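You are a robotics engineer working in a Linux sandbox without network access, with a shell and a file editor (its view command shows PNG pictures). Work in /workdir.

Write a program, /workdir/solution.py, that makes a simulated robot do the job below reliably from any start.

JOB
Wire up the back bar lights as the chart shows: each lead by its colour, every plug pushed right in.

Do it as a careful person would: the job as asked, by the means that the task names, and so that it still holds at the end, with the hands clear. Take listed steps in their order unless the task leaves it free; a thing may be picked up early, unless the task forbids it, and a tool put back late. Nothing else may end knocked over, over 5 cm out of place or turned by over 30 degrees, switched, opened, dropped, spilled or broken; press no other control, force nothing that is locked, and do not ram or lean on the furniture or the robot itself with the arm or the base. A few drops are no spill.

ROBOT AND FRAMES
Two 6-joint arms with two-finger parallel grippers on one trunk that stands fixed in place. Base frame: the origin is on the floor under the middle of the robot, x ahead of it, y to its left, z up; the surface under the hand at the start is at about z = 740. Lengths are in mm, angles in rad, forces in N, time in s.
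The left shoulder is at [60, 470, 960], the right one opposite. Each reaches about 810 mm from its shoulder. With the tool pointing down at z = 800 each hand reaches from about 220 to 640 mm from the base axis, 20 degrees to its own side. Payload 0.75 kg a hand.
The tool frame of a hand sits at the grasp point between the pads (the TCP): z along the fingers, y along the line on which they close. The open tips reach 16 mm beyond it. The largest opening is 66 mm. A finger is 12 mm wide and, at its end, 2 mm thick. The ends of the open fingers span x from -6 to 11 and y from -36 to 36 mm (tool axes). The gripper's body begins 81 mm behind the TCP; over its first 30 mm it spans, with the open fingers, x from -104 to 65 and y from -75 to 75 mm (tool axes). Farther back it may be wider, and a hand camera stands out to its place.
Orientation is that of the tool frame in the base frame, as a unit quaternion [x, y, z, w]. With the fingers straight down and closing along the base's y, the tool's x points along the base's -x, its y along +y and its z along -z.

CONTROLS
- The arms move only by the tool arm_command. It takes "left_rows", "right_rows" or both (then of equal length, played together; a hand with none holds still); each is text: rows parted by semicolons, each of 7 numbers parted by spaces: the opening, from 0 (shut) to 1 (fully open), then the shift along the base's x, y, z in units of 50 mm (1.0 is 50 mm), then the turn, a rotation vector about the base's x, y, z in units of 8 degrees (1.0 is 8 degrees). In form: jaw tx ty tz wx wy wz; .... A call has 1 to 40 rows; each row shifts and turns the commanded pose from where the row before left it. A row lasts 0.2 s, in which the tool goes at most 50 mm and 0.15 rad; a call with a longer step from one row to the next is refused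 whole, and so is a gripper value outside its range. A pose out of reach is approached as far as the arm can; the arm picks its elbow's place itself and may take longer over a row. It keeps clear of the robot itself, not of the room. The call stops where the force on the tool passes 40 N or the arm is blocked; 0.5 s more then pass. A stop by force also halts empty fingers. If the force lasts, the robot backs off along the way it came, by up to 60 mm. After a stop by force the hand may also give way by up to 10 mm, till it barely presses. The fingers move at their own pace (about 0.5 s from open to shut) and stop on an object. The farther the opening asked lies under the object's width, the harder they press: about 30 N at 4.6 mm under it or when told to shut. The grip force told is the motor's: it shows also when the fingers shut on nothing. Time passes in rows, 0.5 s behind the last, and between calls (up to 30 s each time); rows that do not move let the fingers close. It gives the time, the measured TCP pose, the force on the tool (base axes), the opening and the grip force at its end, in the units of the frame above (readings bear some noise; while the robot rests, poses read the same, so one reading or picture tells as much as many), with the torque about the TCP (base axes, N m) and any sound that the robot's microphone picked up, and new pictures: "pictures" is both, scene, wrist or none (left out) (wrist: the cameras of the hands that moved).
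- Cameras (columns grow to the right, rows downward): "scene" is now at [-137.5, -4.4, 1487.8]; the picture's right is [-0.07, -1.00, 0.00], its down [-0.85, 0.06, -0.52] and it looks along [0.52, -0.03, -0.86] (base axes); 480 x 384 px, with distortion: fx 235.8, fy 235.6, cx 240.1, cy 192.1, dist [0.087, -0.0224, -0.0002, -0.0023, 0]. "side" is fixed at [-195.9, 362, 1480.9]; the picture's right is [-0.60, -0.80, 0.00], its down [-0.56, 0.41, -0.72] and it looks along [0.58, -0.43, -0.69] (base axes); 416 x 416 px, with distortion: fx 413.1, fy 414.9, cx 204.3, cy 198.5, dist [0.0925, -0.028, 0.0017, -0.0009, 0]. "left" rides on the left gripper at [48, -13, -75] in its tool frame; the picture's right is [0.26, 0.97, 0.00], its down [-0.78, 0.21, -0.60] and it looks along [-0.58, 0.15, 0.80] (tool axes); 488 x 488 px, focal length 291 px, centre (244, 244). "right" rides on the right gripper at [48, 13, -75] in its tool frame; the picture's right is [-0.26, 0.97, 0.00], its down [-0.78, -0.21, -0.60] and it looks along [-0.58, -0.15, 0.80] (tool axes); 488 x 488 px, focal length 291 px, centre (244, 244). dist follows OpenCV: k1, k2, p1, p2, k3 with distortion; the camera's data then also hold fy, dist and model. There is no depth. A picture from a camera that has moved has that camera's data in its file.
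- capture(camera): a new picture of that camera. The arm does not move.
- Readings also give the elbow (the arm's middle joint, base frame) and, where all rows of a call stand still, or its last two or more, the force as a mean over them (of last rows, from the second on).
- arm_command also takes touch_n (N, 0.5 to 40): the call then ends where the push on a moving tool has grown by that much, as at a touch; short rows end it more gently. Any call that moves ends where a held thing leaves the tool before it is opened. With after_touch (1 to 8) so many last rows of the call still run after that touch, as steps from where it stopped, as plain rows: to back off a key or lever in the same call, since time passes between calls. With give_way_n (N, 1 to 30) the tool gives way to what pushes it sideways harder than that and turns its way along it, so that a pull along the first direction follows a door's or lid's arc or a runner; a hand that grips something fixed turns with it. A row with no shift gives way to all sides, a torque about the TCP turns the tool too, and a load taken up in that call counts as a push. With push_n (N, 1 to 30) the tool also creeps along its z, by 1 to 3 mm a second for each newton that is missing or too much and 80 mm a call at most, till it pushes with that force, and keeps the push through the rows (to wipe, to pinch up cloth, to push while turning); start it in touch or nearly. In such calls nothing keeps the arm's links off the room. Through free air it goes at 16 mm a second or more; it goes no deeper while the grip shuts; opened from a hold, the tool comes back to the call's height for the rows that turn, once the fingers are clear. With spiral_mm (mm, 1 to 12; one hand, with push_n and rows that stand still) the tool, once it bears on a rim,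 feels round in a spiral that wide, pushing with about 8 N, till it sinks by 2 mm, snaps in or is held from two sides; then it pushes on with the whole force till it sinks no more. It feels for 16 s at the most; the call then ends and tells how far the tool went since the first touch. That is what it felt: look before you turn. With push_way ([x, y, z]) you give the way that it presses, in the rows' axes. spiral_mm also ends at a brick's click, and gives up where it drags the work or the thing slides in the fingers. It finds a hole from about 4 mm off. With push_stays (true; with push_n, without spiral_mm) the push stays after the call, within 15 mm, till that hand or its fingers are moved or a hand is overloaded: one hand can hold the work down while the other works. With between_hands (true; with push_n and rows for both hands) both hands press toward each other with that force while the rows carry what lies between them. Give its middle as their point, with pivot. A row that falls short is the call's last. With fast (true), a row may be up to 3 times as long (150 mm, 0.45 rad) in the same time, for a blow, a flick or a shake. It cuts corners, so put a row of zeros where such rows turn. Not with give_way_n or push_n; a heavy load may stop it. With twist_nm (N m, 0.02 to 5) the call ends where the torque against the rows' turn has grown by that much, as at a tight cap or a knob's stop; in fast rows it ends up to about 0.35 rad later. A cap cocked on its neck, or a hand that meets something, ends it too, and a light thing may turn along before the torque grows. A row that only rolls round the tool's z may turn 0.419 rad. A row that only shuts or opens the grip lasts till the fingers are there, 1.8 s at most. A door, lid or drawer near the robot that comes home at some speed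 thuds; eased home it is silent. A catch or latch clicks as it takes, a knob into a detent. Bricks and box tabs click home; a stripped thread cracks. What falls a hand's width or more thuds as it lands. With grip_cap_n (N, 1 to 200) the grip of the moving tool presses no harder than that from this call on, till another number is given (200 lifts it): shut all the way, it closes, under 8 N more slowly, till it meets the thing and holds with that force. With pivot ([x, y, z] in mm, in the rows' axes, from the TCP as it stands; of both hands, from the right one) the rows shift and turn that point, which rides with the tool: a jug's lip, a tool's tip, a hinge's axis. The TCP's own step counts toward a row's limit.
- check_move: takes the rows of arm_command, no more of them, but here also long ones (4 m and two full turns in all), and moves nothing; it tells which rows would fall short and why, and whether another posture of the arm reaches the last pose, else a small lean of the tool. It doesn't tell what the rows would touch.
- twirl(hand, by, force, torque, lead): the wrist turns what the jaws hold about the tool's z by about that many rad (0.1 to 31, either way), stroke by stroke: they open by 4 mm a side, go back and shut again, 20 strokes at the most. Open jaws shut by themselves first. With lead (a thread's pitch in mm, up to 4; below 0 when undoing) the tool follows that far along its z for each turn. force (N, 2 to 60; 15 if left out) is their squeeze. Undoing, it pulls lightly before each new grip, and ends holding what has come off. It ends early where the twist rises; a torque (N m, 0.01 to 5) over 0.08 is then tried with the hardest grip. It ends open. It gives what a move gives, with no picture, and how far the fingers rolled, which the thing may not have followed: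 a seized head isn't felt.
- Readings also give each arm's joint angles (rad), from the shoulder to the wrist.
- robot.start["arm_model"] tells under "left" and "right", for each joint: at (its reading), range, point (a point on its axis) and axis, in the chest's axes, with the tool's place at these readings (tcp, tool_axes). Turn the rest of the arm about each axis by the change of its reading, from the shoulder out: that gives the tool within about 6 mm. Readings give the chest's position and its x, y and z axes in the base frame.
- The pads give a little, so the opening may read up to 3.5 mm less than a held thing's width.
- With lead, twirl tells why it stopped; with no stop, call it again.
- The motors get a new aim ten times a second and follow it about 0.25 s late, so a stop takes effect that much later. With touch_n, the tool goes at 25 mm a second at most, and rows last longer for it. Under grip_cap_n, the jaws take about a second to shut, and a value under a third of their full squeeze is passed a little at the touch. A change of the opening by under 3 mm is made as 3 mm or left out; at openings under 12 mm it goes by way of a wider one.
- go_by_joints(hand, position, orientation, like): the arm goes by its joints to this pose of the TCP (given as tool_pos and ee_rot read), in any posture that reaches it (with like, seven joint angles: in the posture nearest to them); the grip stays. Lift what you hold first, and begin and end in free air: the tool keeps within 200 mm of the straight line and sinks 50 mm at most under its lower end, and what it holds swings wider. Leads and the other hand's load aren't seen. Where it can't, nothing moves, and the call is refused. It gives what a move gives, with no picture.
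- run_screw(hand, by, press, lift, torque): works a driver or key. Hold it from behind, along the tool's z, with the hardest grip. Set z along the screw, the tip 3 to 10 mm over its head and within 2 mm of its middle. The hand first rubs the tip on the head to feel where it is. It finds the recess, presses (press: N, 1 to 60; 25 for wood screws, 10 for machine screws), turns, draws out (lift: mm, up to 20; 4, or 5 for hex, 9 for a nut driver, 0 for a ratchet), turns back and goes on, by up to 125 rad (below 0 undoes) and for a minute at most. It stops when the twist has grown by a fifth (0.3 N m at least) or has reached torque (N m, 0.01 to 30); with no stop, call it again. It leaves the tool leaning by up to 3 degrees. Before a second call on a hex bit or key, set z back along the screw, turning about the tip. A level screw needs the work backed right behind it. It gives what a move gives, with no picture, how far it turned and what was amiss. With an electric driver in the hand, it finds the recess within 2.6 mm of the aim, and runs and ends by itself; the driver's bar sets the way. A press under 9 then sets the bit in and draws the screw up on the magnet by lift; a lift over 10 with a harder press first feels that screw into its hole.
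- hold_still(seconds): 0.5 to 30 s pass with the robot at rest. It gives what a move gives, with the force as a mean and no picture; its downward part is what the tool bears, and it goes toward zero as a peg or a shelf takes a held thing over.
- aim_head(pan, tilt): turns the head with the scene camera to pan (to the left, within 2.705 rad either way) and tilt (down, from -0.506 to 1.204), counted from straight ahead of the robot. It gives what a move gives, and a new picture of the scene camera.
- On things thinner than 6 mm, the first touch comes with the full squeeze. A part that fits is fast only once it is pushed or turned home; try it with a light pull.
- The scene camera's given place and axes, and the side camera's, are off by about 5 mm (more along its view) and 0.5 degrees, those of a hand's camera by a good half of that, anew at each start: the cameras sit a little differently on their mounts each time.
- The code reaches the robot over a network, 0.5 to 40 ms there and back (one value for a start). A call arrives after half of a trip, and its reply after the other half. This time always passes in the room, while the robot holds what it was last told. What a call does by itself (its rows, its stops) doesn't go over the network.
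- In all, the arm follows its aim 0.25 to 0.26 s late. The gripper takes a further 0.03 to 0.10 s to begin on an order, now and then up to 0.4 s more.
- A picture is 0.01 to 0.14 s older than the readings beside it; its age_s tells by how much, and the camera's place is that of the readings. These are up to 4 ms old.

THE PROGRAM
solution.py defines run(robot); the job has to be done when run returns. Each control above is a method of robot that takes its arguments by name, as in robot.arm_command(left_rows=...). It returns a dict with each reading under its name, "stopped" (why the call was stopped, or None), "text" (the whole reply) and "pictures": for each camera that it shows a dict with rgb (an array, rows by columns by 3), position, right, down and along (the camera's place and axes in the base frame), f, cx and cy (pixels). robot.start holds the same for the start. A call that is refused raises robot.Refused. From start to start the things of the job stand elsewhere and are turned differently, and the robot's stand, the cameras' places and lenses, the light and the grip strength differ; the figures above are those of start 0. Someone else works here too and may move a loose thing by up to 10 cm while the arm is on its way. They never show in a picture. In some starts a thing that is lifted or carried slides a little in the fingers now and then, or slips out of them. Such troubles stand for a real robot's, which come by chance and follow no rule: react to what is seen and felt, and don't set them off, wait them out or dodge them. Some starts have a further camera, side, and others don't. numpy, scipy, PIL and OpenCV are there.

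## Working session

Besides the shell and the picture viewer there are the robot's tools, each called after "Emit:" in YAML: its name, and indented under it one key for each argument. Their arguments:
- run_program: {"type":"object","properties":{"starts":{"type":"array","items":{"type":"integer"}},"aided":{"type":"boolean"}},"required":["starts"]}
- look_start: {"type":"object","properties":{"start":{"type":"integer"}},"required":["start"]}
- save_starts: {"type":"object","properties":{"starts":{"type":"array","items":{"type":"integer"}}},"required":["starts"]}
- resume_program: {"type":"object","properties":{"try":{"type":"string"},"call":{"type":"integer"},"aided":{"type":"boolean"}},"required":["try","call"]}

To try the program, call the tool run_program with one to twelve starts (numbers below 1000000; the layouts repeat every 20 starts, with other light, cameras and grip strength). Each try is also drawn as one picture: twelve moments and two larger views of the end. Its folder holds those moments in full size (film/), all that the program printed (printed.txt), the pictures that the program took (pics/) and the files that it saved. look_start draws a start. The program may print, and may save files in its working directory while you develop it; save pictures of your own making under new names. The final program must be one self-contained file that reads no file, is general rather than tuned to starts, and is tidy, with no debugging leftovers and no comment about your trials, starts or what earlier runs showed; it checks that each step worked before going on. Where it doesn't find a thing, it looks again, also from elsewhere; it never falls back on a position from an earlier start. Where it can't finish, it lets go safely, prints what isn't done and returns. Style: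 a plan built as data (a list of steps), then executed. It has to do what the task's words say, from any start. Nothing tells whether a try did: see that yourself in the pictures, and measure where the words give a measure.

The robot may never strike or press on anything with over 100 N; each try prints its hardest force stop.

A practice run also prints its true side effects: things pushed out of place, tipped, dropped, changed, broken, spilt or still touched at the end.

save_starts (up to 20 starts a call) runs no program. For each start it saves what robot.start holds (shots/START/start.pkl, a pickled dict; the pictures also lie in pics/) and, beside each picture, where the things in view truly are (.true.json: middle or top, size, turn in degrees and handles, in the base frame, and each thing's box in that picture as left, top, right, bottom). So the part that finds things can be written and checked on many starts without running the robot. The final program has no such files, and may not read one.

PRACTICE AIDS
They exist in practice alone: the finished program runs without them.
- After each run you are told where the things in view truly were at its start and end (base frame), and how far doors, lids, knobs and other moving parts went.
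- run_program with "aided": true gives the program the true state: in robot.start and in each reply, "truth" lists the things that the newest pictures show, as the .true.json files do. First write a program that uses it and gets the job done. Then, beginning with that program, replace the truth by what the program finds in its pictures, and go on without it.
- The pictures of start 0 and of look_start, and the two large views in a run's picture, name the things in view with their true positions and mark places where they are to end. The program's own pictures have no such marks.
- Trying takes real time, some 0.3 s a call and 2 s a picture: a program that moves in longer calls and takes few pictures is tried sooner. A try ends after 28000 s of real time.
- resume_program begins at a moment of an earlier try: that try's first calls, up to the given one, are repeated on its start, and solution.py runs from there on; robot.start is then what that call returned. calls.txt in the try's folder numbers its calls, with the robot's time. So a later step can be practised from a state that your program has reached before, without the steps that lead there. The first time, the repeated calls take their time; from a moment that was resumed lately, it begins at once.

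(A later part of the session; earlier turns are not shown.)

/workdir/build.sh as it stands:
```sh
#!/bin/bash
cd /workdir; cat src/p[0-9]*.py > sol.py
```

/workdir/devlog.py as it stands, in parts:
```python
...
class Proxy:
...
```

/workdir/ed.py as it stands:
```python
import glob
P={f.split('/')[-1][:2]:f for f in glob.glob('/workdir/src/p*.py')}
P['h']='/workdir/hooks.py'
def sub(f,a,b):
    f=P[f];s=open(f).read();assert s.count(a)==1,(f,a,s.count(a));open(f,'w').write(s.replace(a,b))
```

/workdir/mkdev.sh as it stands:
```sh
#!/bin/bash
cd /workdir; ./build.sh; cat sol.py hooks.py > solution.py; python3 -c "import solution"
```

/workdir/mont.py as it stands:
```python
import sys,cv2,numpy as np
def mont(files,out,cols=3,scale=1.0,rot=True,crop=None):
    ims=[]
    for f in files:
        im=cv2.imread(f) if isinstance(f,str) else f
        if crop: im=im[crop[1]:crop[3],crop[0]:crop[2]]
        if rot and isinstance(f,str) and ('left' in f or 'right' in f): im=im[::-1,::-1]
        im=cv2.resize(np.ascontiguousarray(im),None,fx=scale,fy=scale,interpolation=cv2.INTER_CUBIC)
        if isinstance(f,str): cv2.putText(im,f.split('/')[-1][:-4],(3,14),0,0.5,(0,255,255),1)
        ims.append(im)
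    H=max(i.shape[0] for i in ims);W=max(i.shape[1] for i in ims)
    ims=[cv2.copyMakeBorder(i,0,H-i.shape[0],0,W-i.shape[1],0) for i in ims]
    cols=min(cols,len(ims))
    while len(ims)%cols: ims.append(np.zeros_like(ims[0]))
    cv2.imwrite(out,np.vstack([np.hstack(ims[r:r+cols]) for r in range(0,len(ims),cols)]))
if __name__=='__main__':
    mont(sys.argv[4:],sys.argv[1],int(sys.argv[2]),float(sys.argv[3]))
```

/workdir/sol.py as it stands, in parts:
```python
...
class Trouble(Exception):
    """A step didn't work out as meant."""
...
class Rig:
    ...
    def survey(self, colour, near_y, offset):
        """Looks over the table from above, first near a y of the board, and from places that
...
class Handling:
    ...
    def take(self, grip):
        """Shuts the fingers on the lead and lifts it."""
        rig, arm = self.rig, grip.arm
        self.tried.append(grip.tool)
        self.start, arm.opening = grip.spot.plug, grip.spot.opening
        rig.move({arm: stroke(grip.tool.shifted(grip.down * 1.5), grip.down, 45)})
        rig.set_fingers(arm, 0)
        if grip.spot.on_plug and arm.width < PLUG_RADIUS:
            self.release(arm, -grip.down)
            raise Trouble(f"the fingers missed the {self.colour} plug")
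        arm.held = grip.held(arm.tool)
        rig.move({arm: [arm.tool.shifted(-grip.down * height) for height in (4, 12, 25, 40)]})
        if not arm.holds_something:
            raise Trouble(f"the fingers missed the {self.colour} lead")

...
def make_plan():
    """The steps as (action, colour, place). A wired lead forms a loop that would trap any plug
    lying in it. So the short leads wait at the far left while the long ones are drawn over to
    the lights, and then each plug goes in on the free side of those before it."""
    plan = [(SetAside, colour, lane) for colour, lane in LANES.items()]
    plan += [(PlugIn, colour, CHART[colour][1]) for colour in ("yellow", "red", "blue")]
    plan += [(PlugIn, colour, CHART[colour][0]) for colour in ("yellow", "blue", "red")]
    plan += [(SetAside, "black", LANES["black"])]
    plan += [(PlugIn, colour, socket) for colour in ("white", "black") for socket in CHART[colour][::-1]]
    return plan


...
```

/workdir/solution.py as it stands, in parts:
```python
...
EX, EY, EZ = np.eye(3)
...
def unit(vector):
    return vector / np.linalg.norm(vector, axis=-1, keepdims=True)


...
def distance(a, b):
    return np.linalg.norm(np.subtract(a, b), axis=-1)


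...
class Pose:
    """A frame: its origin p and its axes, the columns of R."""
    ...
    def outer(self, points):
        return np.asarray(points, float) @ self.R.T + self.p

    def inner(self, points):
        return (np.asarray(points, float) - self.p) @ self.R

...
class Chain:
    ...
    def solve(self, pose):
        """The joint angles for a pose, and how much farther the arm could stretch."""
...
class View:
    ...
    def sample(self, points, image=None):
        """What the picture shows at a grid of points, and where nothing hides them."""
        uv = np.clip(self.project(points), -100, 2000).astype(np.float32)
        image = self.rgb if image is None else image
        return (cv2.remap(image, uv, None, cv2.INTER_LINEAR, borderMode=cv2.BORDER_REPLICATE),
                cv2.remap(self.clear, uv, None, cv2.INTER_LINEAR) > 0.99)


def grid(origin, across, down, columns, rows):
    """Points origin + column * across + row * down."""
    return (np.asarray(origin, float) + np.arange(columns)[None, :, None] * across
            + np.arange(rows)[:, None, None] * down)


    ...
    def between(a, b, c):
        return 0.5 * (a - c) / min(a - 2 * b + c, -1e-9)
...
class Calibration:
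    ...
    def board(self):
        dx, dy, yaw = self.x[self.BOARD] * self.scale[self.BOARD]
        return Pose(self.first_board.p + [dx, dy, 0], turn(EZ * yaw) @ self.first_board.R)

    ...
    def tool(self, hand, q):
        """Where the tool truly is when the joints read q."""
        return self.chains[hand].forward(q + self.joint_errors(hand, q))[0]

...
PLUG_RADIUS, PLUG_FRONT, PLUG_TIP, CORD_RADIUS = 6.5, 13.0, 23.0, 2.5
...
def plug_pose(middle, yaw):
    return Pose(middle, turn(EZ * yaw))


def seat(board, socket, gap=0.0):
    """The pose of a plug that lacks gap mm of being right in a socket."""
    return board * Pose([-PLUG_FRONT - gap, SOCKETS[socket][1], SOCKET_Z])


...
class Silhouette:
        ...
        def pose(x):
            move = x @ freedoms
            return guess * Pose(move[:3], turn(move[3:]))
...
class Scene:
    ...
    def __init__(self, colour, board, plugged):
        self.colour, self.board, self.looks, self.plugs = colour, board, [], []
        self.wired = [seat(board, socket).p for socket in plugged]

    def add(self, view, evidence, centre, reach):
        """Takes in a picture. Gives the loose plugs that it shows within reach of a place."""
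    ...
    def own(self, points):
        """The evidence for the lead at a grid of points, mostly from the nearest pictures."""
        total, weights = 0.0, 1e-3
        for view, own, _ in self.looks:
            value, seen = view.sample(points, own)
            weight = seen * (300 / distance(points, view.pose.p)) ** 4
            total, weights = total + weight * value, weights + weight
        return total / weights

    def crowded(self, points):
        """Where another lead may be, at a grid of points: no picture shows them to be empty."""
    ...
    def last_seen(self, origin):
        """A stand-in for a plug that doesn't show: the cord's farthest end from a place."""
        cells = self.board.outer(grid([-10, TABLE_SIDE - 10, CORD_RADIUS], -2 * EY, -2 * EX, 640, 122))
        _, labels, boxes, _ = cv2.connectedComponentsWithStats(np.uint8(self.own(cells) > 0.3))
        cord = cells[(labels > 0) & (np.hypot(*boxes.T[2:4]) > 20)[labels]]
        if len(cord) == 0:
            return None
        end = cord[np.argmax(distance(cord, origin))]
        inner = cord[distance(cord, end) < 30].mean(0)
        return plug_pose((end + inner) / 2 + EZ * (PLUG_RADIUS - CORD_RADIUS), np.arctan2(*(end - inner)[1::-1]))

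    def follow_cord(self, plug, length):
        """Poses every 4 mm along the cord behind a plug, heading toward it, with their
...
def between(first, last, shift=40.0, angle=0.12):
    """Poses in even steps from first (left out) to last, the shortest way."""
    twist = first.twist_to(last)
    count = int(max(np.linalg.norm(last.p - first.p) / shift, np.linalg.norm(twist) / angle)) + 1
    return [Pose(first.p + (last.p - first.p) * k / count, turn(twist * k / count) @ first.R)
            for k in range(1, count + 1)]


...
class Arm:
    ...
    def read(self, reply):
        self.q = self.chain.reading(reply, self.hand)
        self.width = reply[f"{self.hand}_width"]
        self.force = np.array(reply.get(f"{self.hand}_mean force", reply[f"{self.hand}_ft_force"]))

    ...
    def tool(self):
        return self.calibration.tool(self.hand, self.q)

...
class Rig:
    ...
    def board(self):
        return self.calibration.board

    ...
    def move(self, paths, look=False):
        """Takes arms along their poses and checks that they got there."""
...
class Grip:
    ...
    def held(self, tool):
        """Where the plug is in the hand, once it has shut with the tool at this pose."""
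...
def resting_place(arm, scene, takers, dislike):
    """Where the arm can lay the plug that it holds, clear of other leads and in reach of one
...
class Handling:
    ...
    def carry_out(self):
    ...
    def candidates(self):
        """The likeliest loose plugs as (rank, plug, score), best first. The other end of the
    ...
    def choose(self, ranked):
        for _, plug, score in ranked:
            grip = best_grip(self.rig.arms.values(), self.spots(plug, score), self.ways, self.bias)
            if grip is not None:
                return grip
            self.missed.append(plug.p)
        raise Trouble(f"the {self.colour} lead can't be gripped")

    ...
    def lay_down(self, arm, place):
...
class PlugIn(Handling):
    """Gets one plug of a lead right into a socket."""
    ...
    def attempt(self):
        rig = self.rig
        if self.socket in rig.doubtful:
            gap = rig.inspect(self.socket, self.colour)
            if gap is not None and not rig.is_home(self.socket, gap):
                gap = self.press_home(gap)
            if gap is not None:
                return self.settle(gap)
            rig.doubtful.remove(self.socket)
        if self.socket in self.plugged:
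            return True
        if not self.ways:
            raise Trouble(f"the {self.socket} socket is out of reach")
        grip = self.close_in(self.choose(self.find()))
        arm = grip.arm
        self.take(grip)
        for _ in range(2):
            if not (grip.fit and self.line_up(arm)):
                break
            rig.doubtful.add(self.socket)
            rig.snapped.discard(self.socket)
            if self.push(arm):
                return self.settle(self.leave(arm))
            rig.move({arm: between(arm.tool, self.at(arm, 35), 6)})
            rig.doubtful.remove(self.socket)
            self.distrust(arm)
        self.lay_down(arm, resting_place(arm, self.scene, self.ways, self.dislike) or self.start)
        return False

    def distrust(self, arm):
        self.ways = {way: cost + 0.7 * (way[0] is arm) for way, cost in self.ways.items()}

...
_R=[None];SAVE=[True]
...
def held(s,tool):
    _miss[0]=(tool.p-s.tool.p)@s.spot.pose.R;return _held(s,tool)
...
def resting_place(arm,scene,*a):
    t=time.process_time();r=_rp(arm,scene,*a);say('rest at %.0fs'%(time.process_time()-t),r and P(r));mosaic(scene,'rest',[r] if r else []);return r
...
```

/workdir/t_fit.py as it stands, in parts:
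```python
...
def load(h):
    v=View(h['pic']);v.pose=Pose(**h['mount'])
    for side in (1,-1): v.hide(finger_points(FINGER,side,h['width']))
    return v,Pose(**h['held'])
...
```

View /workdir/v/m.png

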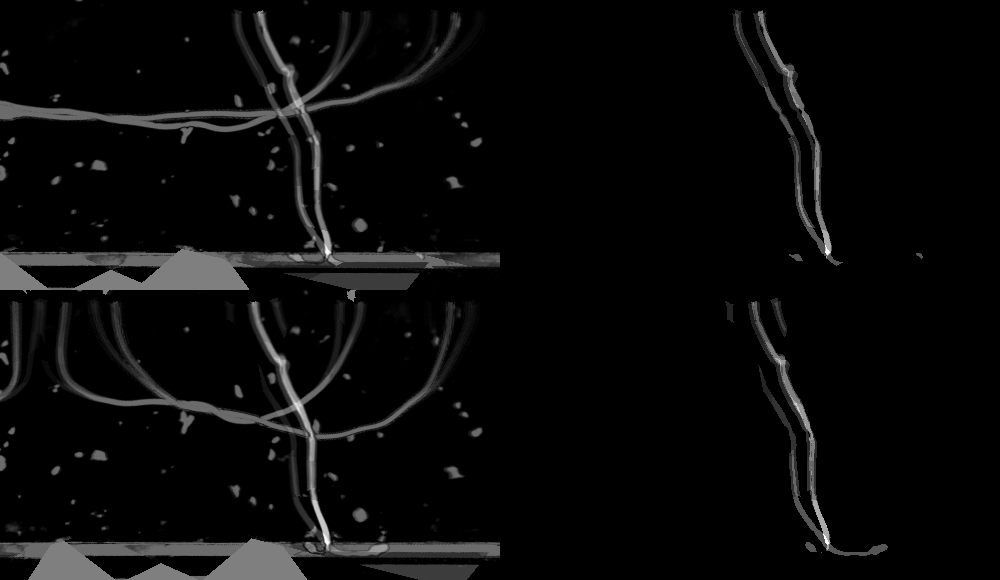

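```bash
cd /workdir && grep -E "=====|find|TROUBLE|STOP|rest at|Left|NOSNAP|hold False|PRESS" runs/020_start100/out.txt | grep -v "=====.*aside" | sed -n 4,62p | cut -c1-125 | sed 's/{.*//'
```

```text
 27 find 3 ['(382,-83,95°)0.87/0.87']
 32 rest at 0s (312,592,90°)
 37 find 1 ['(308,589,90°)0.87/0.87']
 37 ===== yellow shelf light 
 39 find 1 ['(285,-122,-99°)0.87/0.87']
 44 rest at 0s (324,-33,-90°)
 49 find 1 ['(316,-32,-95°)0.85/0.85']
 55 rest at 0s (264,-57,-90°)
 61 find 1 ['(260,-55,-92°)0.91/0.91']
 67 rest at 0s (324,-33,-90°)
 73 find 1 ['(317,-30,-94°)0.86/0.86']
 96 ===== red menu light 
 97 find 1 ['(315,-333,-101°)0.90/0.90']
122 ===== blue till light 
126 find 4 ['(426,-241,-102°)0.69/0.69']
126 TROUBLE in choose : the blue lead can't be gripped
158 find 24 ['(425,-242,-102°)0.55/0.75', '(245,182,100°)0.44/0.89', '(424,-246,-121°)0.35/0.00']
163 rest at 0s (313,76,90°)
207 find 24 ['(307,80,53°)0.49/0.94', '(423,-243,-106°)0.38/0.78', '(426,-246,-107°)0.15/0.00']
213 rest at 0s (313,4,50°)
260 find 24 ['(310,6,41°)0.48/0.93', '(424,-242,-107°)0.34/0.74', '(422,-246,-126°)0.15/0.00']
284 ===== yellow splitter C 
286 find 1 ['(309,61,44°)0.96/0.96']
312 ===== blue splitter B 
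348 find 24 ['(263,-334,-122°)0.55/0.00', '(426,-243,-64°)0.53/0.53']
353 rest at 0s (361,-428,-90°)
361 find 4 ['(420,-252,-24°)0.73/0.73', '(374,-375,97°)0.67/0.67', '(382,-421,-76°)0.53/0.53']
366 rest at 0s (361,-380,-70°)
367 STOP row 3 (right hand): force at 40 N 
367 TROUBLE in lay_down : a move was cut short: stopped in row 3 (right hand): the force on the tool passed its limit at 40 N
368 STOP row 4 (right hand): force at 40 N 
368 TROUBLE in lay_down : a move was cut short: stopped in row 4 (right hand): the force on the tool passed its limit at 40 N
371 find 1 ['(403,-216,0°)0.87/0.87', '(375,-383,99°)0.55/0.55']
392 ===== red splitter A 
394 find 1 ['(391,124,71°)0.88/0.88']
419 find 2 ['(347,570,92°)0.82/0.82']
419 ===== white splitter IN 
420 find 1 ['(361,323,-71°)0.92/0.92']
425 rest at 0s (301,304,-90°)
430 find 1 ['(305,303,-89°)0.93/0.93', '(313,577,88°)0.43/0.88']
435 rest at 0s (325,244,-90°)
440 find 1 ['(328,229,-89°)0.95/0.95', '(319,504,93°)0.44/0.89']
445 rest at 0s (349,172,-90°)
450 find 1 ['(351,172,-90°)0.94/0.94']
471 ===== white dimmer OUT 
472 find 1 ['(278,266,104°)0.93/0.93']
494 ===== black dimmer IN 
498 find 4 ['(310,204,-91°)0.78/0.78', '(332,475,90°)0.39/0.84']
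519 ===== black power pack OUT 
522 find 3 ['(310,419,91°)0.83/0.83']
```

```bash
cd /workdir && d=runs/020_start100; python3 - <<'EOF'
import cv2,numpy as np
d='runs/020_start100/'
ims=[]
for n in ('039_survey','061_survey','097_survey','126_survey','348_survey','361_survey'):
    im=cv2.imread(d+n+'.jpg')[:,480:1180].copy();cv2.putText(im,n,(3,16),0,.6,(0,255,255),2);ims.append(im)
cv2.imwrite('v/m.png',np.vstack([np.hstack(ims[i:i+2]) for i in (0,2,4)]))
EOF
sed -n 1,400p $d/out.txt | awk '$1>=39 && $1<=76' | grep close_in | cut -c1-130
```

```text
 41 close_in 0s right behind -1 pitch 0 roll 0 relay clutter 0.00 cost 6.8 plug (286,-121,-100°) [0.97]
 52 close_in 0s left behind -1 pitch 0 roll 0 relay clutter 0.00 cost 6.8 plug (317,-33,-95°) [0.98]
 64 close_in 0s left behind 3 pitch 0 roll 0 rev relay clutter 0.09 cost 9.6 plug (261,-56,-91°) [0.95]
 75 close_in 1s right behind 3 pitch 15 roll 0 FIT clutter 0.17 cost 5.1 plug (320,-30,-93°) [0.98]
```

View /workdir/v/m.png

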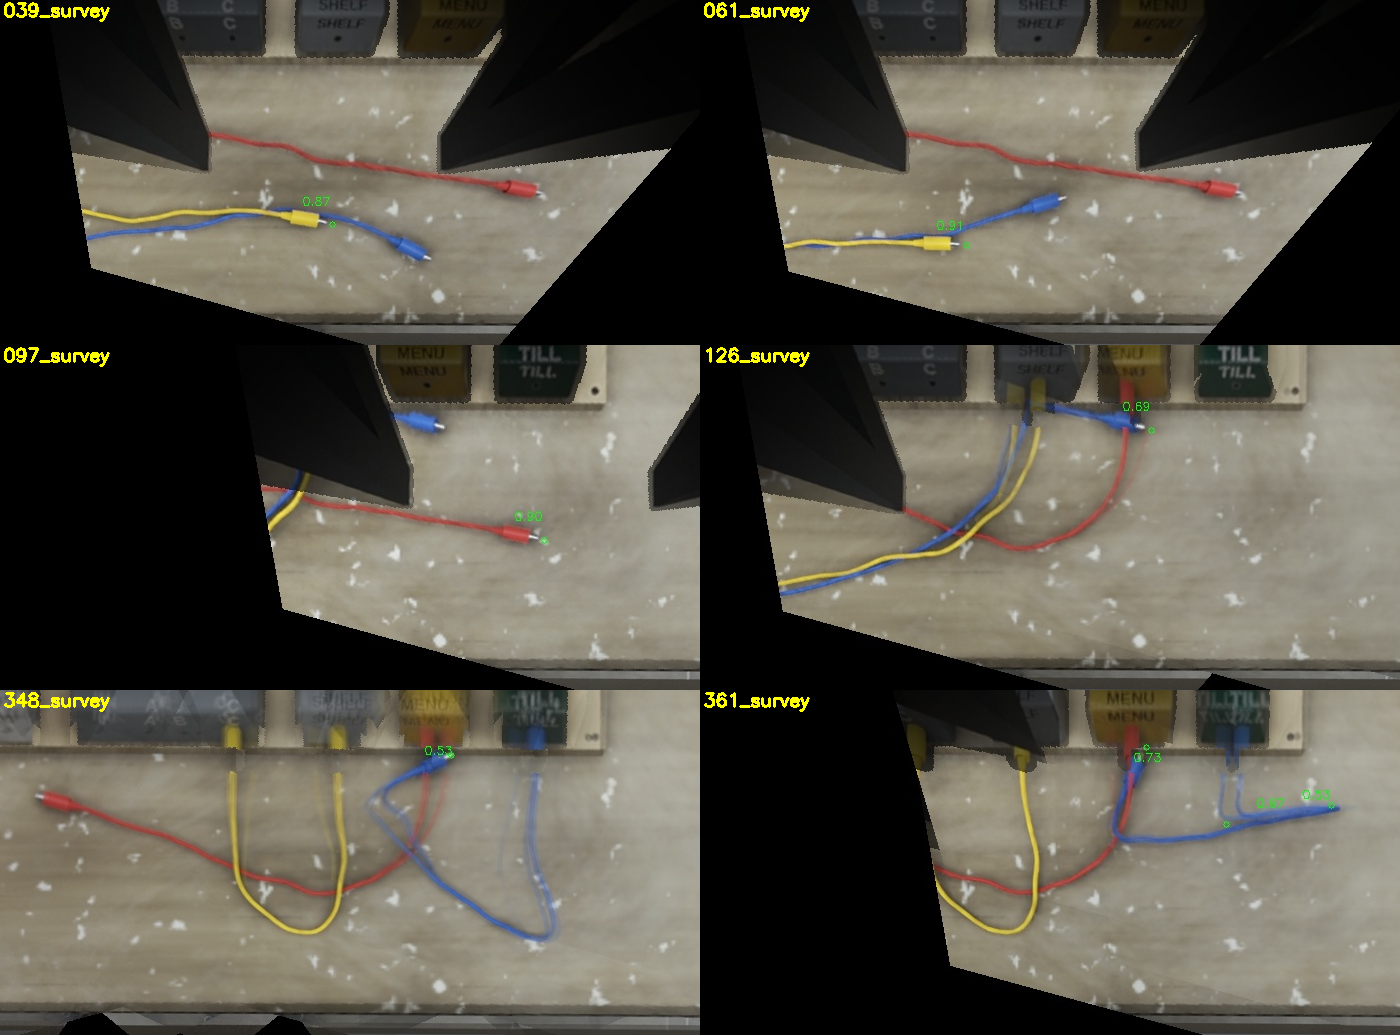

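```bash
cd /workdir && cat > /tmp/e.py <<'EOF'
from ed import *
sub('p4','''        self.wired = [seat(board, socket).p for socket in plugged]
''','''        self.wired = [seat(board, socket).p for socket in plugged]
        self.heights = [0]  # how far over the table its cord is looked for
''')
sub('p4','''        """The evidence for the lead at a grid of points, mostly from the nearest pictures."""
        total, weights = 0.0, 1e-3
        for view, own, _ in self.looks:
            value, seen = view.sample(points, own)
            weight = seen * (300 / distance(points, view.pose.p)) ** 4
            total, weights = total + weight * value, weights + weight
        return total / weights
''','''        """The evidence for the lead at a grid of points, mostly from the nearest pictures."""
        stack = np.vstack([points + EZ * z for z in self.heights])
        total, weights = 0.0, 1e-3
        for view, own, _ in self.looks:
            value, seen = view.sample(stack, own)
            weight = seen * (300 / distance(stack, view.pose.p)) ** 4
            total, weights = total + weight * value, weights + weight
        return (total / weights).reshape(-1, *points.shape[:2]).max(0)
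''')
sub('p4','''        """A stand-in for a plug that doesn't show: the cord's farthest end from a place."""
''','''        """A stand-in for a plug that doesn't show: the cord's farthest end from a place.
        A plug that hangs over the edge draws its cord taut, off the table."""
        self.heights = range(0, 25, 4)
''')
EOF
python3 /tmp/e.py; ./mkdev.sh; cat > t_d2.py <<'EOF'
import sys,pickle,time; sys.path.insert(0,'/workdir')
import solution as S, numpy as np, cv2
from solution import *
S.say=lambda *a:print(*a)
ims=[]
for n in (196,627):
    h=pickle.load(open('v/dangle%d.pkl'%n,'rb'));sc=h.scene;t=time.time()
    h.stand_in=st=sc.last_seen(seat(sc.board,h.anchor).p);print(P(st),time.time()-t)
    cells = sc.board.outer(grid([-10, 100, CORD_RADIUS], -1 * EY, -1 * EX, 500, 290))
    o=cv2.cvtColor(np.uint8(127+127*sc.own(cells)),8)
    px=lambda p:(int(100-sc.board.inner(p)[1]),int(-10-sc.board.inner(p)[0]))
    cv2.circle(o,px(st.p),4,(0,255,0))
    for p,b in sc.follow_cord(st,150): cv2.circle(o,px(p.p),1,(0,0,255))
    g=h.choose(h.candidates());cv2.circle(o,px(g.spot.pose.p),5,(255,0,0));ims.append(o)
    h.start=st;g.arm.held=g.held(g.tool);q=g.arm.q;g.arm.q=g.arm.chain.solve(g.tool)[0]
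    S.SAVE[0]=False;print(g.tool.p);S.resting_place(g.arm,sc,h.ways,h.dislike)
cv2.imwrite('v/m.png',np.hstack(ims))
EOF
python3 t_d2.py
```

```text
(190,-221,-139°) 1.2327311038970947
choose 0s right behind 70 pitch 0 roll 0 rev relay clutter 0.00 cost 11.8 plug (190,-221,-139°)
[ 255.7 -206.7  756.1]
rest at 0s (345,-25,90°)
(191,-221,-144°) 1.0334582328796387
choose 0s right behind 62 pitch 0 roll 0 rev relay clutter 0.00 cost 11.6 plug (191,-221,-144°)
[ 251.8 -206.4  756.1]
rest at 0s (357,-84,70°)
```

View /workdir/v/m.png

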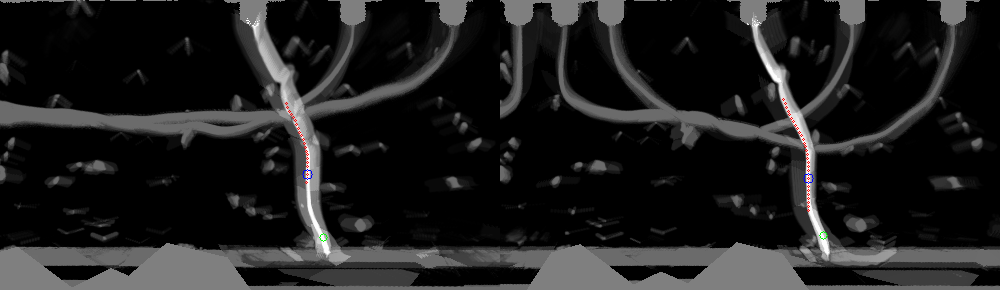

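```bash
cd /workdir && d=runs/020_start118; awk '$1>=68 && $1<=104' $d/out.txt | grep -E "close_in|take|hold" | cut -c1-130; ls $d/film | tr '\n' ' '; python3 t_pic.py $d 68 73 77 81 85 89 >/dev/null 2>&1; cat t_pic.py; python3 mont.py v/m.png 1 0.8 $d/083_survey.jpg
```

```text
 73 close_in 0s right behind 46 pitch 0 roll 0 rev relay clutter 0.00 cost 11.2 plug (377,-156,-88°) [0.76]
 76 take w 2.1 N 33.4 miss [ 0.7 -0.4  0.2]
 85 close_in 1s right behind 3 pitch 20 roll 0 FIT clutter 0.00 cost 0.5 plug (358,-266,-85°) [0.94]
 88 take w 11.5 N 32.8 miss [-0.6 -1.7  0.4]
 89 hold True [ 0.6 -0.2 -0.1] pitch 2.3 0.25 [ 75  77 -44] w 11.5 tip [-2.3 -4.2] roll -8
00_0s.png 01_59s.png 02_116s.png 03_189s.png 04_295s.png 05_464s.png 06_747s.png 07_924s.png 08_1137s.png 09_1406s.png 10_1732s.png 11_2027s.png import sys; sys.path.insert(0,'/workdir')
from devlog import *
from mont import mont
st,L=load(sys.argv[1]);L=[l for l in L if l[0]=='call']
ims=[]
for i in map(int,sys.argv[2:]):
    r=unpack(L[i-1][3])
    for c,p in (r.get('pictures') or {}).items():
        im=np.uint8(255*(p['rgb'][::-1,::-1,::-1]/255)**.75).copy();cv2.putText(im,'%d %s'%(i,c),(3,14),0,.5,(0,255,255));ims.append(im)
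mont(ims,'v/p.png',3 if len(ims)!=4 else 2)
```

View /workdir/v/m.png

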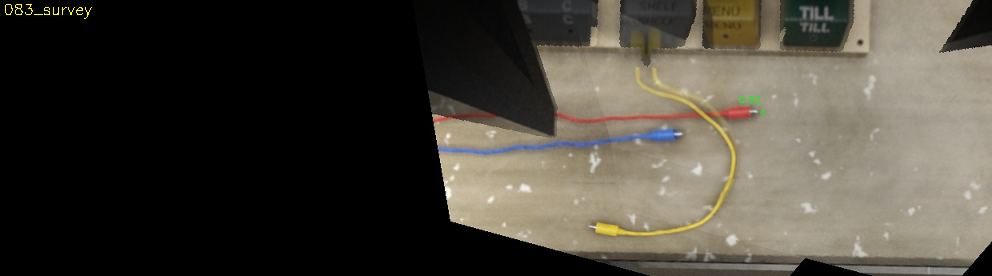

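```bash
cd /workdir && cat > t_rel.py <<'EOF'
import re,glob,sys,collections
for run in sys.argv[1:]:
  tot=collections.Counter()
  for d in sorted(glob.glob('runs/%s_*'%run),key=lambda d:int(d.split('start')[1])%20):
    R=collections.OrderedDict();cur=None
    for l in open(d+'/out.txt'):
        if '=====' in l:
            cur=''.join(l.split('=====')[1].split('{')[0].split()[1:]).replace('splitter','s').replace('light','').replace('dimmer','d').replace('powerpack','p')[:3];continue
        if cur is None or cur=='asi' and 'TROUBLE' not in l: continue
        if 'close_in' in l and 'relay' in l: R[cur]=R.get(cur,'')+('c' if int(l.split('behind')[1].split()[0])>13 else 'r')
        elif 'TROUBLE' in l: R[cur]=R.get(cur,'')+'T'
        elif 'hold False' in l: R[cur]=R.get(cur,'')+'h'
        elif 'NOSNAP' in l: R[cur]=R.get(cur,'')+'N'
    for k,v in R.items(): tot.update(v)
    print(d.split('start')[1].rjust(4),l.split()[0],' '.join(k+':'+v[:8] for k,v in R.items()))
  print(run,dict(tot))
EOF
python3 t_rel.py 012 020
```

```text
   0 376 she:rrr til:r sB:Th
   1 311 sC:h
   2 308 
   4 344 she:h til:cNT sB:r
   5 345 sA:h
   6 341 pOU:N
   7 327 men:h
   8 376 men:r til:h sC:h sB:r
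   9 417 asi:T men:r
  10 339 she:r sB:r
  11 302 
  12 344 til:c
012 {'r': 10, 'T': 3, 'h': 7, 'c': 2, 'N': 2}
 100 558 she:rrr til:Trr sB:crTT sIN:ccr
 101 317 she:r
 102 329 she:r
 103 363 til:cr sB:r
 104 336 she:r men:h til:r
 113 322 sC:r
 114 355 she:r til:r sIN:rNT
 115 320 sC:r
 116 312 sB:c
 117 334 men:r
 118 888 men:c til:rTc sC:TTTTTTTT sB:r
 119 365 she:r men:cc sIN:cc
020 {'r': 22, 'T': 20, 'c': 11, 'h': 1, 'N': 1}
```

```bash
cd /workdir && cat > /tmp/e.py <<'EOF'
from ed import *
sub('p4','''        inner = cord[distance(cord, end) < 30].mean(0)
        return plug_pose((end + inner) / 2 + EZ * (PLUG_RADIUS - CORD_RADIUS), np.arctan2(*(end - inner)[1::-1]))
''','''        outer, inner = (cord[distance(cord, end) < reach].mean(0) for reach in (20, 50))
        return plug_pose(outer + EZ * (PLUG_RADIUS - CORD_RADIUS), np.arctan2(*(outer - inner)[1::-1]))
''')
sub('p8','''            self.distrust(arm)
        self.lay_down(arm, resting''','''            self.distrust(arm)
        if self.anchor and self.start is self.stand_in:
            self.hoist(arm)
        self.lay_down(arm, resting''')
sub('p8','''    def distrust(self, arm):''','''    def hoist(self, arm):
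        """Swings the cord up about its wired end, which draws a hanging plug onto the table."""
        pivot = seat(self.rig.board, self.anchor).outer([-25, 0, 0])
        top = pivot + 0.9 * min(distance(arm.tool.p, pivot), 220) * unit(np.array([-0.2, 0, 1]))
        self.rig.move({arm: between(arm.tool, Pose(top, arm.tool.R), 12)})

    def distrust(self, arm):''')
EOF
python3 /tmp/e.py; ./mkdev.sh; python3 t_d2.py; cp solution.py dev_sol.py; cat > exp_d.py <<'EOF'
import sys,pickle,traceback; sys.path.insert(0,'/workdir')
import dev_sol as S
class U(pickle.Unpickler):
    def find_class(s,m,n): return getattr(S,n) if m=='solution' else super().find_class(m,n)
def run(robot):
    sys.stdout=open('out.txt','w',buffering=1);R=S._R[0]=S.Proxy(robot)
    rig=U(open('/workdir/v/dangle196.pkl','rb')).load().rig;rig.robot=R;rig.reply=robot.start
    for a in rig.arms.values(): a.read(robot.start)
    try: S.PlugIn(rig,'yellow','splitter C').carry_out()
    except Exception: traceback.print_exc(file=sys.stdout)
EOF
cp exp_d.py solution.py
```

```text
(192,-218,-159°) 1.1239688396453857
choose 0s right behind 62 pitch 0 roll 0 rev relay clutter 0.00 cost 11.6 plug (192,-218,-159°)
[ 255.3 -206.5  756.1]
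rest at 0s (345,-25,90°)
(193,-218,-160°) 0.9738242626190186
choose 0s right behind 62 pitch 0 roll 0 rev relay clutter 0.00 cost 11.6 plug (193,-218,-160°)
[ 256.2 -206.1  756.1]
rest at 0s (369,-72,90°)
```

Emit:
resume_program:
  try: "020_start118"
  call: 163

```text
start 118: the program ran to its end; ended at 862 s after 199 calls; force stops 1, the hardest at 51 N; side effects: none; picture: runs/021_start118/film.png
truly, at the start (base frame, mm): black lead middle [391.0, 85.0, 743.0]; black plug middle [378.0, 221.0, 746.0], turned -174.0 degrees; black plug middle [402.0, -52.0, 746.0], turned -176.0 degrees; white lead middle [367.0, -109.0, 746.0]; white plug middle [391.0, 25.0, 750.0], turned -13.0 degrees; white plug middle [362.0, -245.0, 746.0], turned 0.0 degrees; red lead middle [357.0, 80.0, 743.0]; red plug middle [331.0, 315.0, 746.0], turned 6.0 degrees; red plug middle [385.0, -154.0, 746.0], turned 2.0 degrees; blue lead middle [317.0, 84.0, 743.0]; blue plug middle [295.0, 340.0, 746.0], turned -164.0 degrees; blue plug middle [338.0, -171.0, 746.0], turned 16.0 degrees; yellow lead middle [246.0, -9.0, 743.0]; yellow plug middle [243.0, 187.0, 746.0], turned -173.0 degrees; yellow plug middle [248.0, -206.0, 746.0], turned 32.0 degrees
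truly, at the end (base frame, mm): black lead middle [379.0, 453.0, 743.0]; black plug middle [374.0, 590.0, 747.0], turned -153.0 degrees; black plug middle [384.0, 316.0, 747.0], turned 93.0 degrees; white lead middle [315.0, 452.0, 743.0]; white plug middle [309.0, 589.0, 747.0], turned -3.0 degrees; white plug middle [323.0, 316.0, 747.0], turned 7.0 degrees; red lead middle [330.0, -83.0, 747.0]; red plug middle [341.0, 146.0, 747.0], turned 167.0 degrees; red plug middle [431.0, -250.0, 770.0], turned 79.0 degrees; blue lead middle [333.0, -151.0, 749.0]; blue plug middle [322.0, 103.0, 747.0], turned -5.0 degrees; blue plug middle [432.0, -350.0, 770.0], turned 90.0 degrees; yellow lead middle [254.0, -191.0, 746.0]; yellow plug middle [152.0, -210.0, 621.0], turned -167.0 degrees; yellow plug middle [430.0, -151.0, 770.0], turned -83.0 degrees
```

```bash
cd /workdir && d=runs/021_start118; cut -c1-170 $d/out.txt | head -24; ls $d/*.jpg | sed 's#.*/##' | tr '\n' ' '
```

```text
  0 ===== yellow splitter C {('r', 20): 0.0, ('r', 15): 0.2, ('r', 25): 0.2}
 35 find 24 ['(192,-218,-159°)0.55/0.00']
 35 choose 0s right behind 62 pitch 0 roll 0 rev relay clutter 0.00 cost 11.6 plug (192,-218,-159°)
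 37 close_in 0s right behind 62 pitch 0 roll 0 rev relay clutter 0.00 cost 11.6 plug (192,-218,-159°) []
 40 TROUBLE in take : the fingers missed the yellow lead
 72 find 24 ['(193,-210,-163°)0.55/0.00']
 72 choose 0s right behind 70 pitch 0 roll 0 rev relay clutter 0.00 cost 11.8 plug (193,-210,-163°)
 75 close_in 0s right behind 70 pitch 0 roll 0 rev relay clutter 0.00 cost 11.8 plug (193,-210,-163°) []
 78 TROUBLE in take : the fingers missed the yellow lead
111 find 24 ['(194,-206,-169°)0.55/0.00']
111 choose 0s right behind 78 pitch 0 roll 0 rev relay clutter 0.00 cost 11.9 plug (194,-206,-169°)
114 close_in 1s right behind 78 pitch 0 roll 0 rev relay clutter 0.00 cost 11.9 plug (194,-206,-169°) []
117 TROUBLE in take : the fingers missed the yellow lead
149 find 24 ['(194,-202,-170°)0.55/0.00']
149 choose 0s right behind 54 pitch 0 roll 0 rev relay clutter 0.00 cost 11.3 plug (194,-202,-170°)
154 close_in 1s right behind 86 pitch 0 roll 0 rev relay clutter 0.00 cost 12.2 plug (194,-202,-170°) []
157 TROUBLE in take : the fingers missed the yellow lead
191 find 24 ['(194,-200,-174°)0.55/0.00']
191 choose 0s right behind 94 pitch 0 roll 0 rev relay clutter 0.00 cost 12.3 plug (194,-200,-174°)
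194 close_in 1s right behind 94 pitch 0 roll 0 rev relay clutter 0.00 cost 12.3 plug (194,-200,-174°) []
197 TROUBLE in take : the fingers missed the yellow lead
Traceback (most recent call last):
  File "solution.py", line 9, in run
    try: S.PlugIn(rig,'yellow','splitter C').carry_out()
035_survey.jpg 037_hover.jpg 072_survey.jpg 075_hover.jpg 111_survey.jpg 114_hover.jpg 149_survey.jpg 154_hover.jpg 191_survey.jpg 194_hover.jpg 
```

```bash
cd /workdir && d=runs/021_start118; python3 - <<'EOF'
import sys; sys.path.insert(0,'/workdir')
from devlog import *
st,L=load('runs/021_start118');L=[l for l in L if l[0]=='call']
for i in (36,37,38,39,40,41,76,77,78): r=L[i-1][3];print(i,r['right_tool_pos'],r['right_width'],r['right_finger_force'],r['right_ft_force'],r['stopped'])
EOF
python3 mont.py v/m.png 2 0.55 $d/037_hover.jpg $d/114_hover.jpg
```

```text
36 [260.1, -197.3, 811.9] 14.0 0.1 [-2.1, -1.0, 2.9] None
37 [260.5, -191.4, 786.7] 14.0 0.1 [2.4, 1.0, 4.6] None
38 [257.2, -195.5, 756.1] 14.3 1.0 [-5.2, -5.2, 14.2] None
39 [258.2, -196.7, 756.2] 0.0 28.0 [-6.0, -8.1, 14.1] None
40 [258.0, -196.2, 786.8] 0.0 28.0 [0.2, 0.2, -6.8] None
41 [258.2, -196.5, 787.4] 11.9 0.1 [0.4, 1.2, -7.7] None
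76 [269.1, -191.8, 756.2] 14.0 0.1 [0.2, 0.4, 7.0] None
77 [269.4, -192.1, 756.2] 0.0 29.6 [1.4, 0.8, 10.8] None
78 [268.4, -196.5, 788.7] 0.0 29.5 [4.4, 5.4, -7.7] None
```

View /workdir/v/m.png

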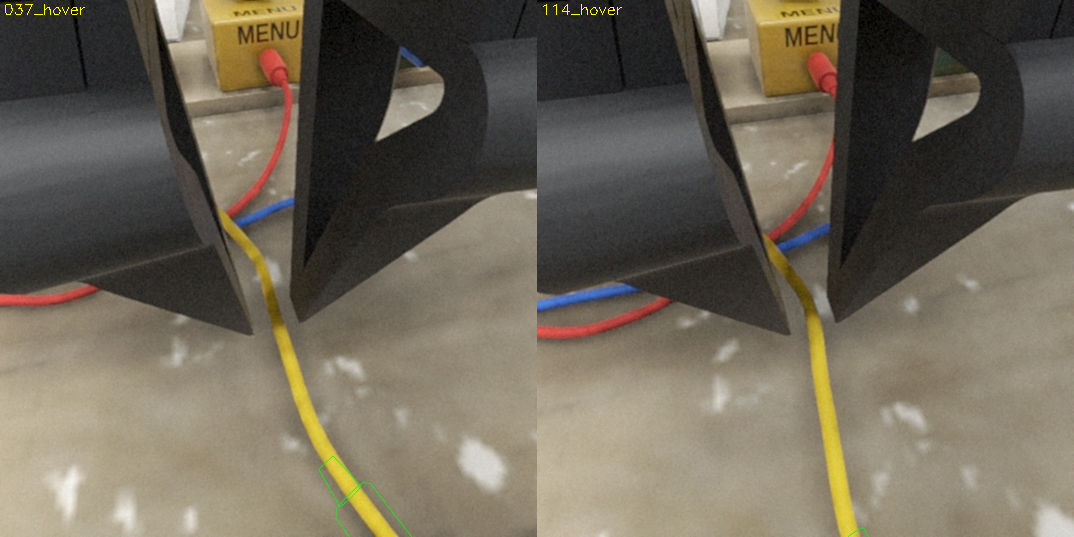

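```bash
cd /workdir && sed -n '1p;39,40p;201,203p' runs/021_start118/calls.txt; wc -l runs/021_start118/calls.txt; cat > solution.py <<'EOF'
import sys,cv2,numpy as np
def run(robot):
    ims=[]
    def snap(p): ims.append(cv2.resize(np.uint8(255*(p['rgb'][::-1,::-1,::-1]/255)**.7)[90:400,130:360],None,fx=1.6,fy=1.6))
    snap(robot.capture(camera='right')['pictures']['right'])
    r=robot.arm_command(right_rows='0 0 0 0 0 0 0;'*4+'0 0 0 0 0 0 0',pictures='wrist');print(r['right_width']);snap(r['pictures']['right'])
    r=robot.arm_command(right_rows='0 0 0 0.3 0 0 0;'*3+'0 0 0 0 0 0 0',pictures='wrist');print(r['right_width']);snap(r['pictures']['right'])
    cv2.imwrite('/workdir/v/m.png',np.hstack(ims))
EOF
```

```text
1 3.5 s arm_command
39 108.7 s arm_command
40 110.2 s arm_command
201 471.3 s arm_command
202 473.2 s arm_command
203 474.8 s arm_command
362 runs/021_start118/calls.txt
```

Emit:
resume_program:
  try: "021_start118"
  call: 201

```text
start 118: the program ran to its end; ended at 473 s after 3 calls; force stops 1, the hardest at 40 N; side effects: bl yellow lead is still touched; picture: runs/022_start118/film.png
truly, at the start (base frame, mm): black lead middle [391.0, 85.0, 743.0]; black plug middle [378.0, 221.0, 746.0], turned -174.0 degrees; black plug middle [402.0, -52.0, 746.0], turned -176.0 degrees; white lead middle [367.0, -109.0, 746.0]; white plug middle [391.0, 25.0, 750.0], turned -13.0 degrees; white plug middle [362.0, -245.0, 746.0], turned 0.0 degrees; red lead middle [357.0, 80.0, 743.0]; red plug middle [331.0, 315.0, 746.0], turned 6.0 degrees; red plug middle [385.0, -154.0, 746.0], turned 2.0 degrees; blue lead middle [317.0, 84.0, 743.0]; blue plug middle [295.0, 340.0, 746.0], turned -164.0 degrees; blue plug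 middle [338.0, -171.0, 746.0], turned 16.0 degrees; yellow lead middle [246.0, -9.0, 743.0]; yellow plug middle [243.0, 187.0, 746.0], turned -173.0 degrees; yellow plug middle [248.0, -206.0, 746.0], turned 32.0 degrees
truly, at the end (base frame, mm): black lead middle [379.0, 453.0, 743.0]; black plug middle [374.0, 590.0, 747.0], turned -153.0 degrees; black plug middle [384.0, 316.0, 747.0], turned 93.0 degrees; white lead middle [315.0, 452.0, 743.0]; white plug middle [309.0, 589.0, 747.0], turned -3.0 degrees; white plug middle [323.0, 316.0, 747.0], turned 7.0 degrees; red lead middle [330.0, -83.0, 747.0]; red plug middle [341.0, 146.0, 747.0], turned 167.0 degrees; red plug middle [431.0, -250.0, 770.0], turned 79.0 degrees; blue lead middle [333.0, -151.0, 749.0]; blue plug middle [322.0, 103.0, 747.0], turned -5.0 degrees; blue plug middle [432.0, -350.0, 770.0], turned 90.0 degrees; yellow lead middle [266.0, -201.0, 770.0]; yellow plug middle [430.0, -151.0, 770.0], turned -85.0 degrees
1.0
0.7
```

View /workdir/v/m.png

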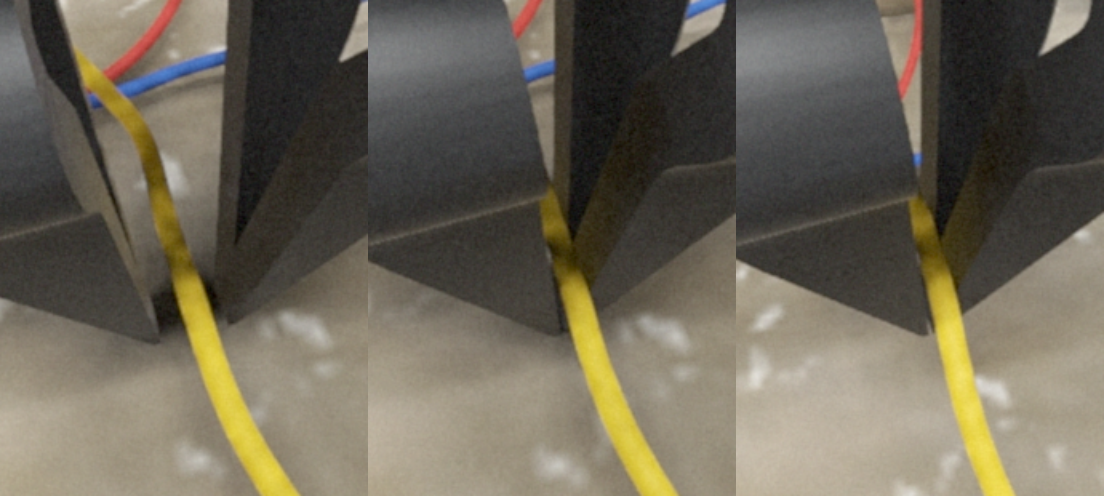

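```bash
cd /workdir && cat > /tmp/e.py <<'EOF'
from ed import *
sub('p8','''        if not arm.holds_something:
            raise Trouble(f"the fingers missed the {self.colour} lead")''','''        if not (arm.holds_something or self.start is self.stand_in):
            raise Trouble(f"the fingers missed the {self.colour} lead")''')
sub('p8','''        """Shuts the fingers on the lead and lifts it."""''','''        """Shuts the fingers on the lead and lifts it. A taut cord sits so deep between the pads
        that their opening doesn't tell of it; the next look at the table does."""''')
EOF
python3 /tmp/e.py; ./mkdev.sh; cp solution.py dev_sol.py; cp exp_d.py solution.py
```

```text
(no output)
```

Emit:
resume_program:
  try: "020_start118"
  call: 163

```text
start 118: the program ran to its end; ended at 734 s after 143 calls; force stops 0; side effects: none; picture: runs/023_start118/film.png
truly, at the start (base frame, mm): black lead middle [391.0, 85.0, 743.0]; black plug middle [378.0, 221.0, 746.0], turned -174.0 degrees; black plug middle [402.0, -52.0, 746.0], turned -176.0 degrees; white lead middle [367.0, -109.0, 746.0]; white plug middle [391.0, 25.0, 750.0], turned -13.0 degrees; white plug middle [362.0, -245.0, 746.0], turned 0.0 degrees; red lead middle [357.0, 80.0, 743.0]; red plug middle [331.0, 315.0, 746.0], turned 6.0 degrees; red plug middle [385.0, -154.0, 746.0], turned 2.0 degrees; blue lead middle [317.0, 84.0, 743.0]; blue plug middle [295.0, 340.0, 746.0], turned -164.0 degrees; blue plug middle [338.0, -171.0, 746.0], turned 16.0 degrees; yellow lead middle [246.0, -9.0, 743.0]; yellow plug middle [243.0, 187.0, 746.0], turned -173.0 degrees; yellow plug middle [248.0, -206.0, 746.0], turned 32.0 degrees
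truly, at the end (base frame, mm): black lead middle [379.0, 453.0, 743.0]; black plug middle [374.0, 590.0, 747.0], turned -153.0 degrees; black plug middle [384.0, 316.0, 747.0], turned 93.0 degrees; white lead middle [315.0, 452.0, 743.0]; white plug middle [309.0, 589.0, 747.0], turned -3.0 degrees; white plug middle [323.0, 316.0, 747.0], turned 7.0 degrees; red lead middle [330.0, -83.0, 747.0]; red plug middle [341.0, 146.0, 747.0], turned 167.0 degrees; red plug middle [431.0, -250.0, 770.0], turned 80.0 degrees; blue lead middle [333.0, -151.0, 749.0]; blue plug middle [322.0, 103.0, 747.0], turned -5.0 degrees; blue plug middle [432.0, -350.0, 770.0], turned 90.0 degrees; yellow lead middle [391.0, -55.0, 788.0]; yellow plug middle [431.0, -53.0, 770.0], turned -93.0 degrees; yellow plug middle [430.0, -150.0, 770.0], turned -88.0 degrees; wiring chart middle [713.0, -6.0, 873.0], turned -100.0 degrees
```

```bash
cd /workdir && d=runs/023_start118; grep -v -E "choose|push from" $d/out.txt | cut -c1-140 | head -30; python3 - <<'EOF'
import cv2,numpy as np,glob
ims=[]
for f in sorted(glob.glob('runs/023_start118/*survey.jpg')):
    im=cv2.imread(f)[:,520:1080].copy();cv2.putText(im,f[-14:],(3,16),0,.6,(0,255,255),2);ims.append(im)
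im=cv2.imread(sorted(glob.glob('runs/023_start118/*gap.jpg'))[-1]);ims.append(cv2.resize(im[250:850],(560,345)))
from mont import mont
mont(ims,'v/m.png',3)
EOF
```

```text
  0 ===== yellow splitter C {('r', 20): 0.0, ('r', 15): 0.2, ('r', 25): 0.2}
 33 find 24 ['(192,-218,-159°)0.55/0.00']
 35 close_in 0s right behind 62 pitch 0 roll 0 rev relay clutter 0.00 cost 11.6 plug (192,-218,-159°) []
 38 take w 0.0 N 29.3 miss [-2.7  1.1  0.1]
 39 rest at 0s (345,-24,90°)
 82 find 24 ['(195,-84,161°)0.55/0.00']
 85 close_in 0s right behind 62 pitch 0 roll 0 rev relay clutter 0.00 cost 11.6 plug (195,-84,161°) []
 88 take w 0.0 N 26.2 miss [-0.7 -0.7  0.1]
 89 rest at 0s (357,12,90°)
106 find 7 ['(187,-62,-151°)0.94/0.94']
111 close_in 1s right behind -9 pitch 20 roll -10 rev relay clutter 0.00 cost 9.5 plug (191,-59,26°) [0.61]
114 take w 11.5 N 33.1 miss [-0.2  1.1  0.2]
114 rest at 0s (261,-48,50°)
119 find 1 ['(251,-52,-147°)0.95/0.95']
123 close_in 1s left behind 3 pitch 25 roll 0 FIT clutter 0.00 cost 2.1 plug (250,-53,-147°) [0.94]
126 take w 11.5 N 33.0 miss [ 1.1 -1.3  0.6]
127 hold True [ 0.5  0.2 -0.2] pitch -0.0 0.25 [ 74  83 -48] w 11.5 tip [-0.3 -3.4] roll -16
141     SNAP True -4.5/8,12 -2.2/-0,-1 -1.8/7,12 0.8/9,13 2.8/4,2 3.9/10,8 5.4/12,13 6.6/18,18 8.5/18,13 11.0/22,17* 11.2/24,15 10.7/-2,-5
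143 gap splitter C -0.3 [0.3 0.8 0. ] 0.24 [ 38  62 -36] 4
```

View /workdir/v/m.png

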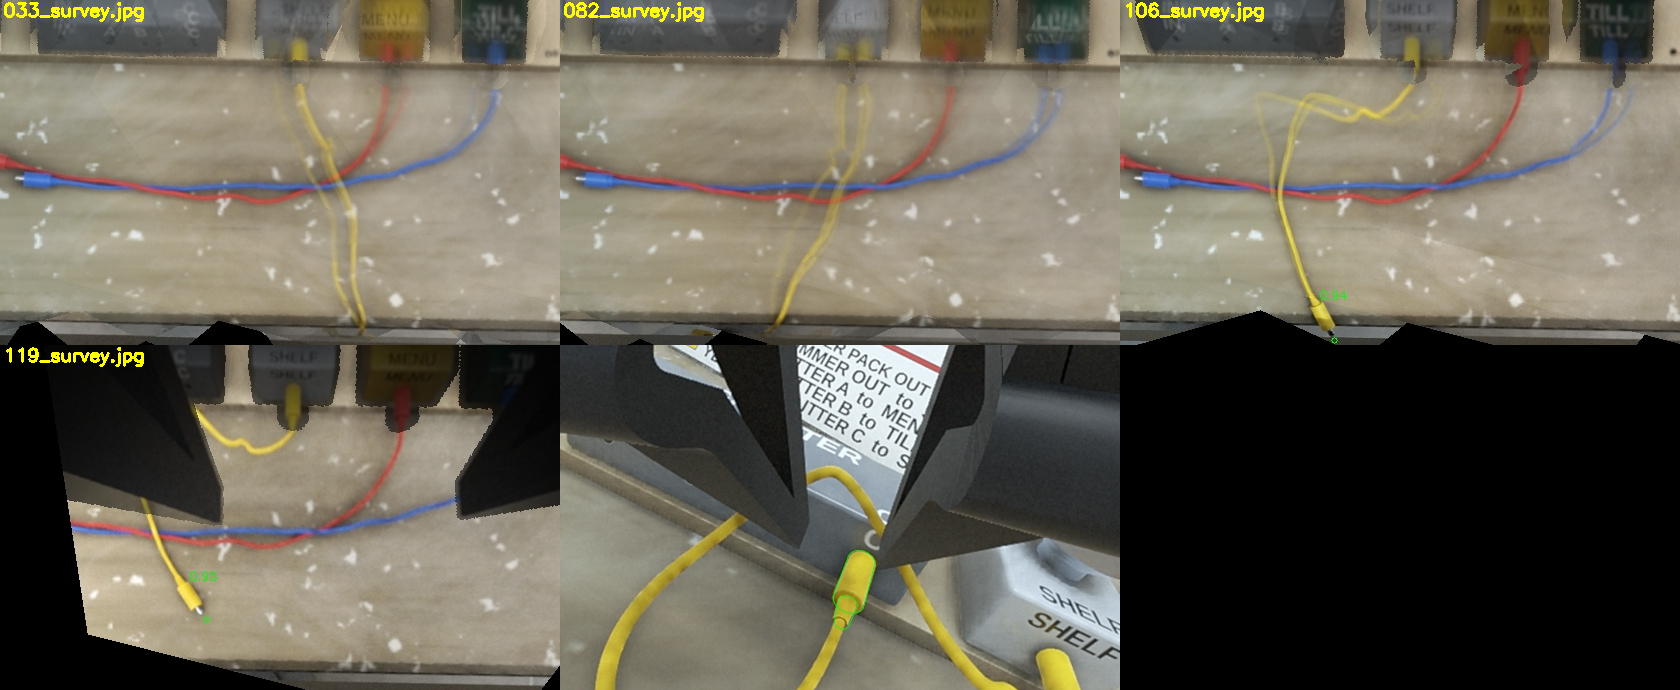

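```bash
cd /workdir && rm -rf src_023; cp -r src src_023; python3 - <<'EOF'
from ed import *
sub('p9','''for colour in ("yellow", "red", "blue")]''','''for colour in ("red", "blue", "yellow")]''')
EOF
./mkdev.sh
```

```text
(no output)
```

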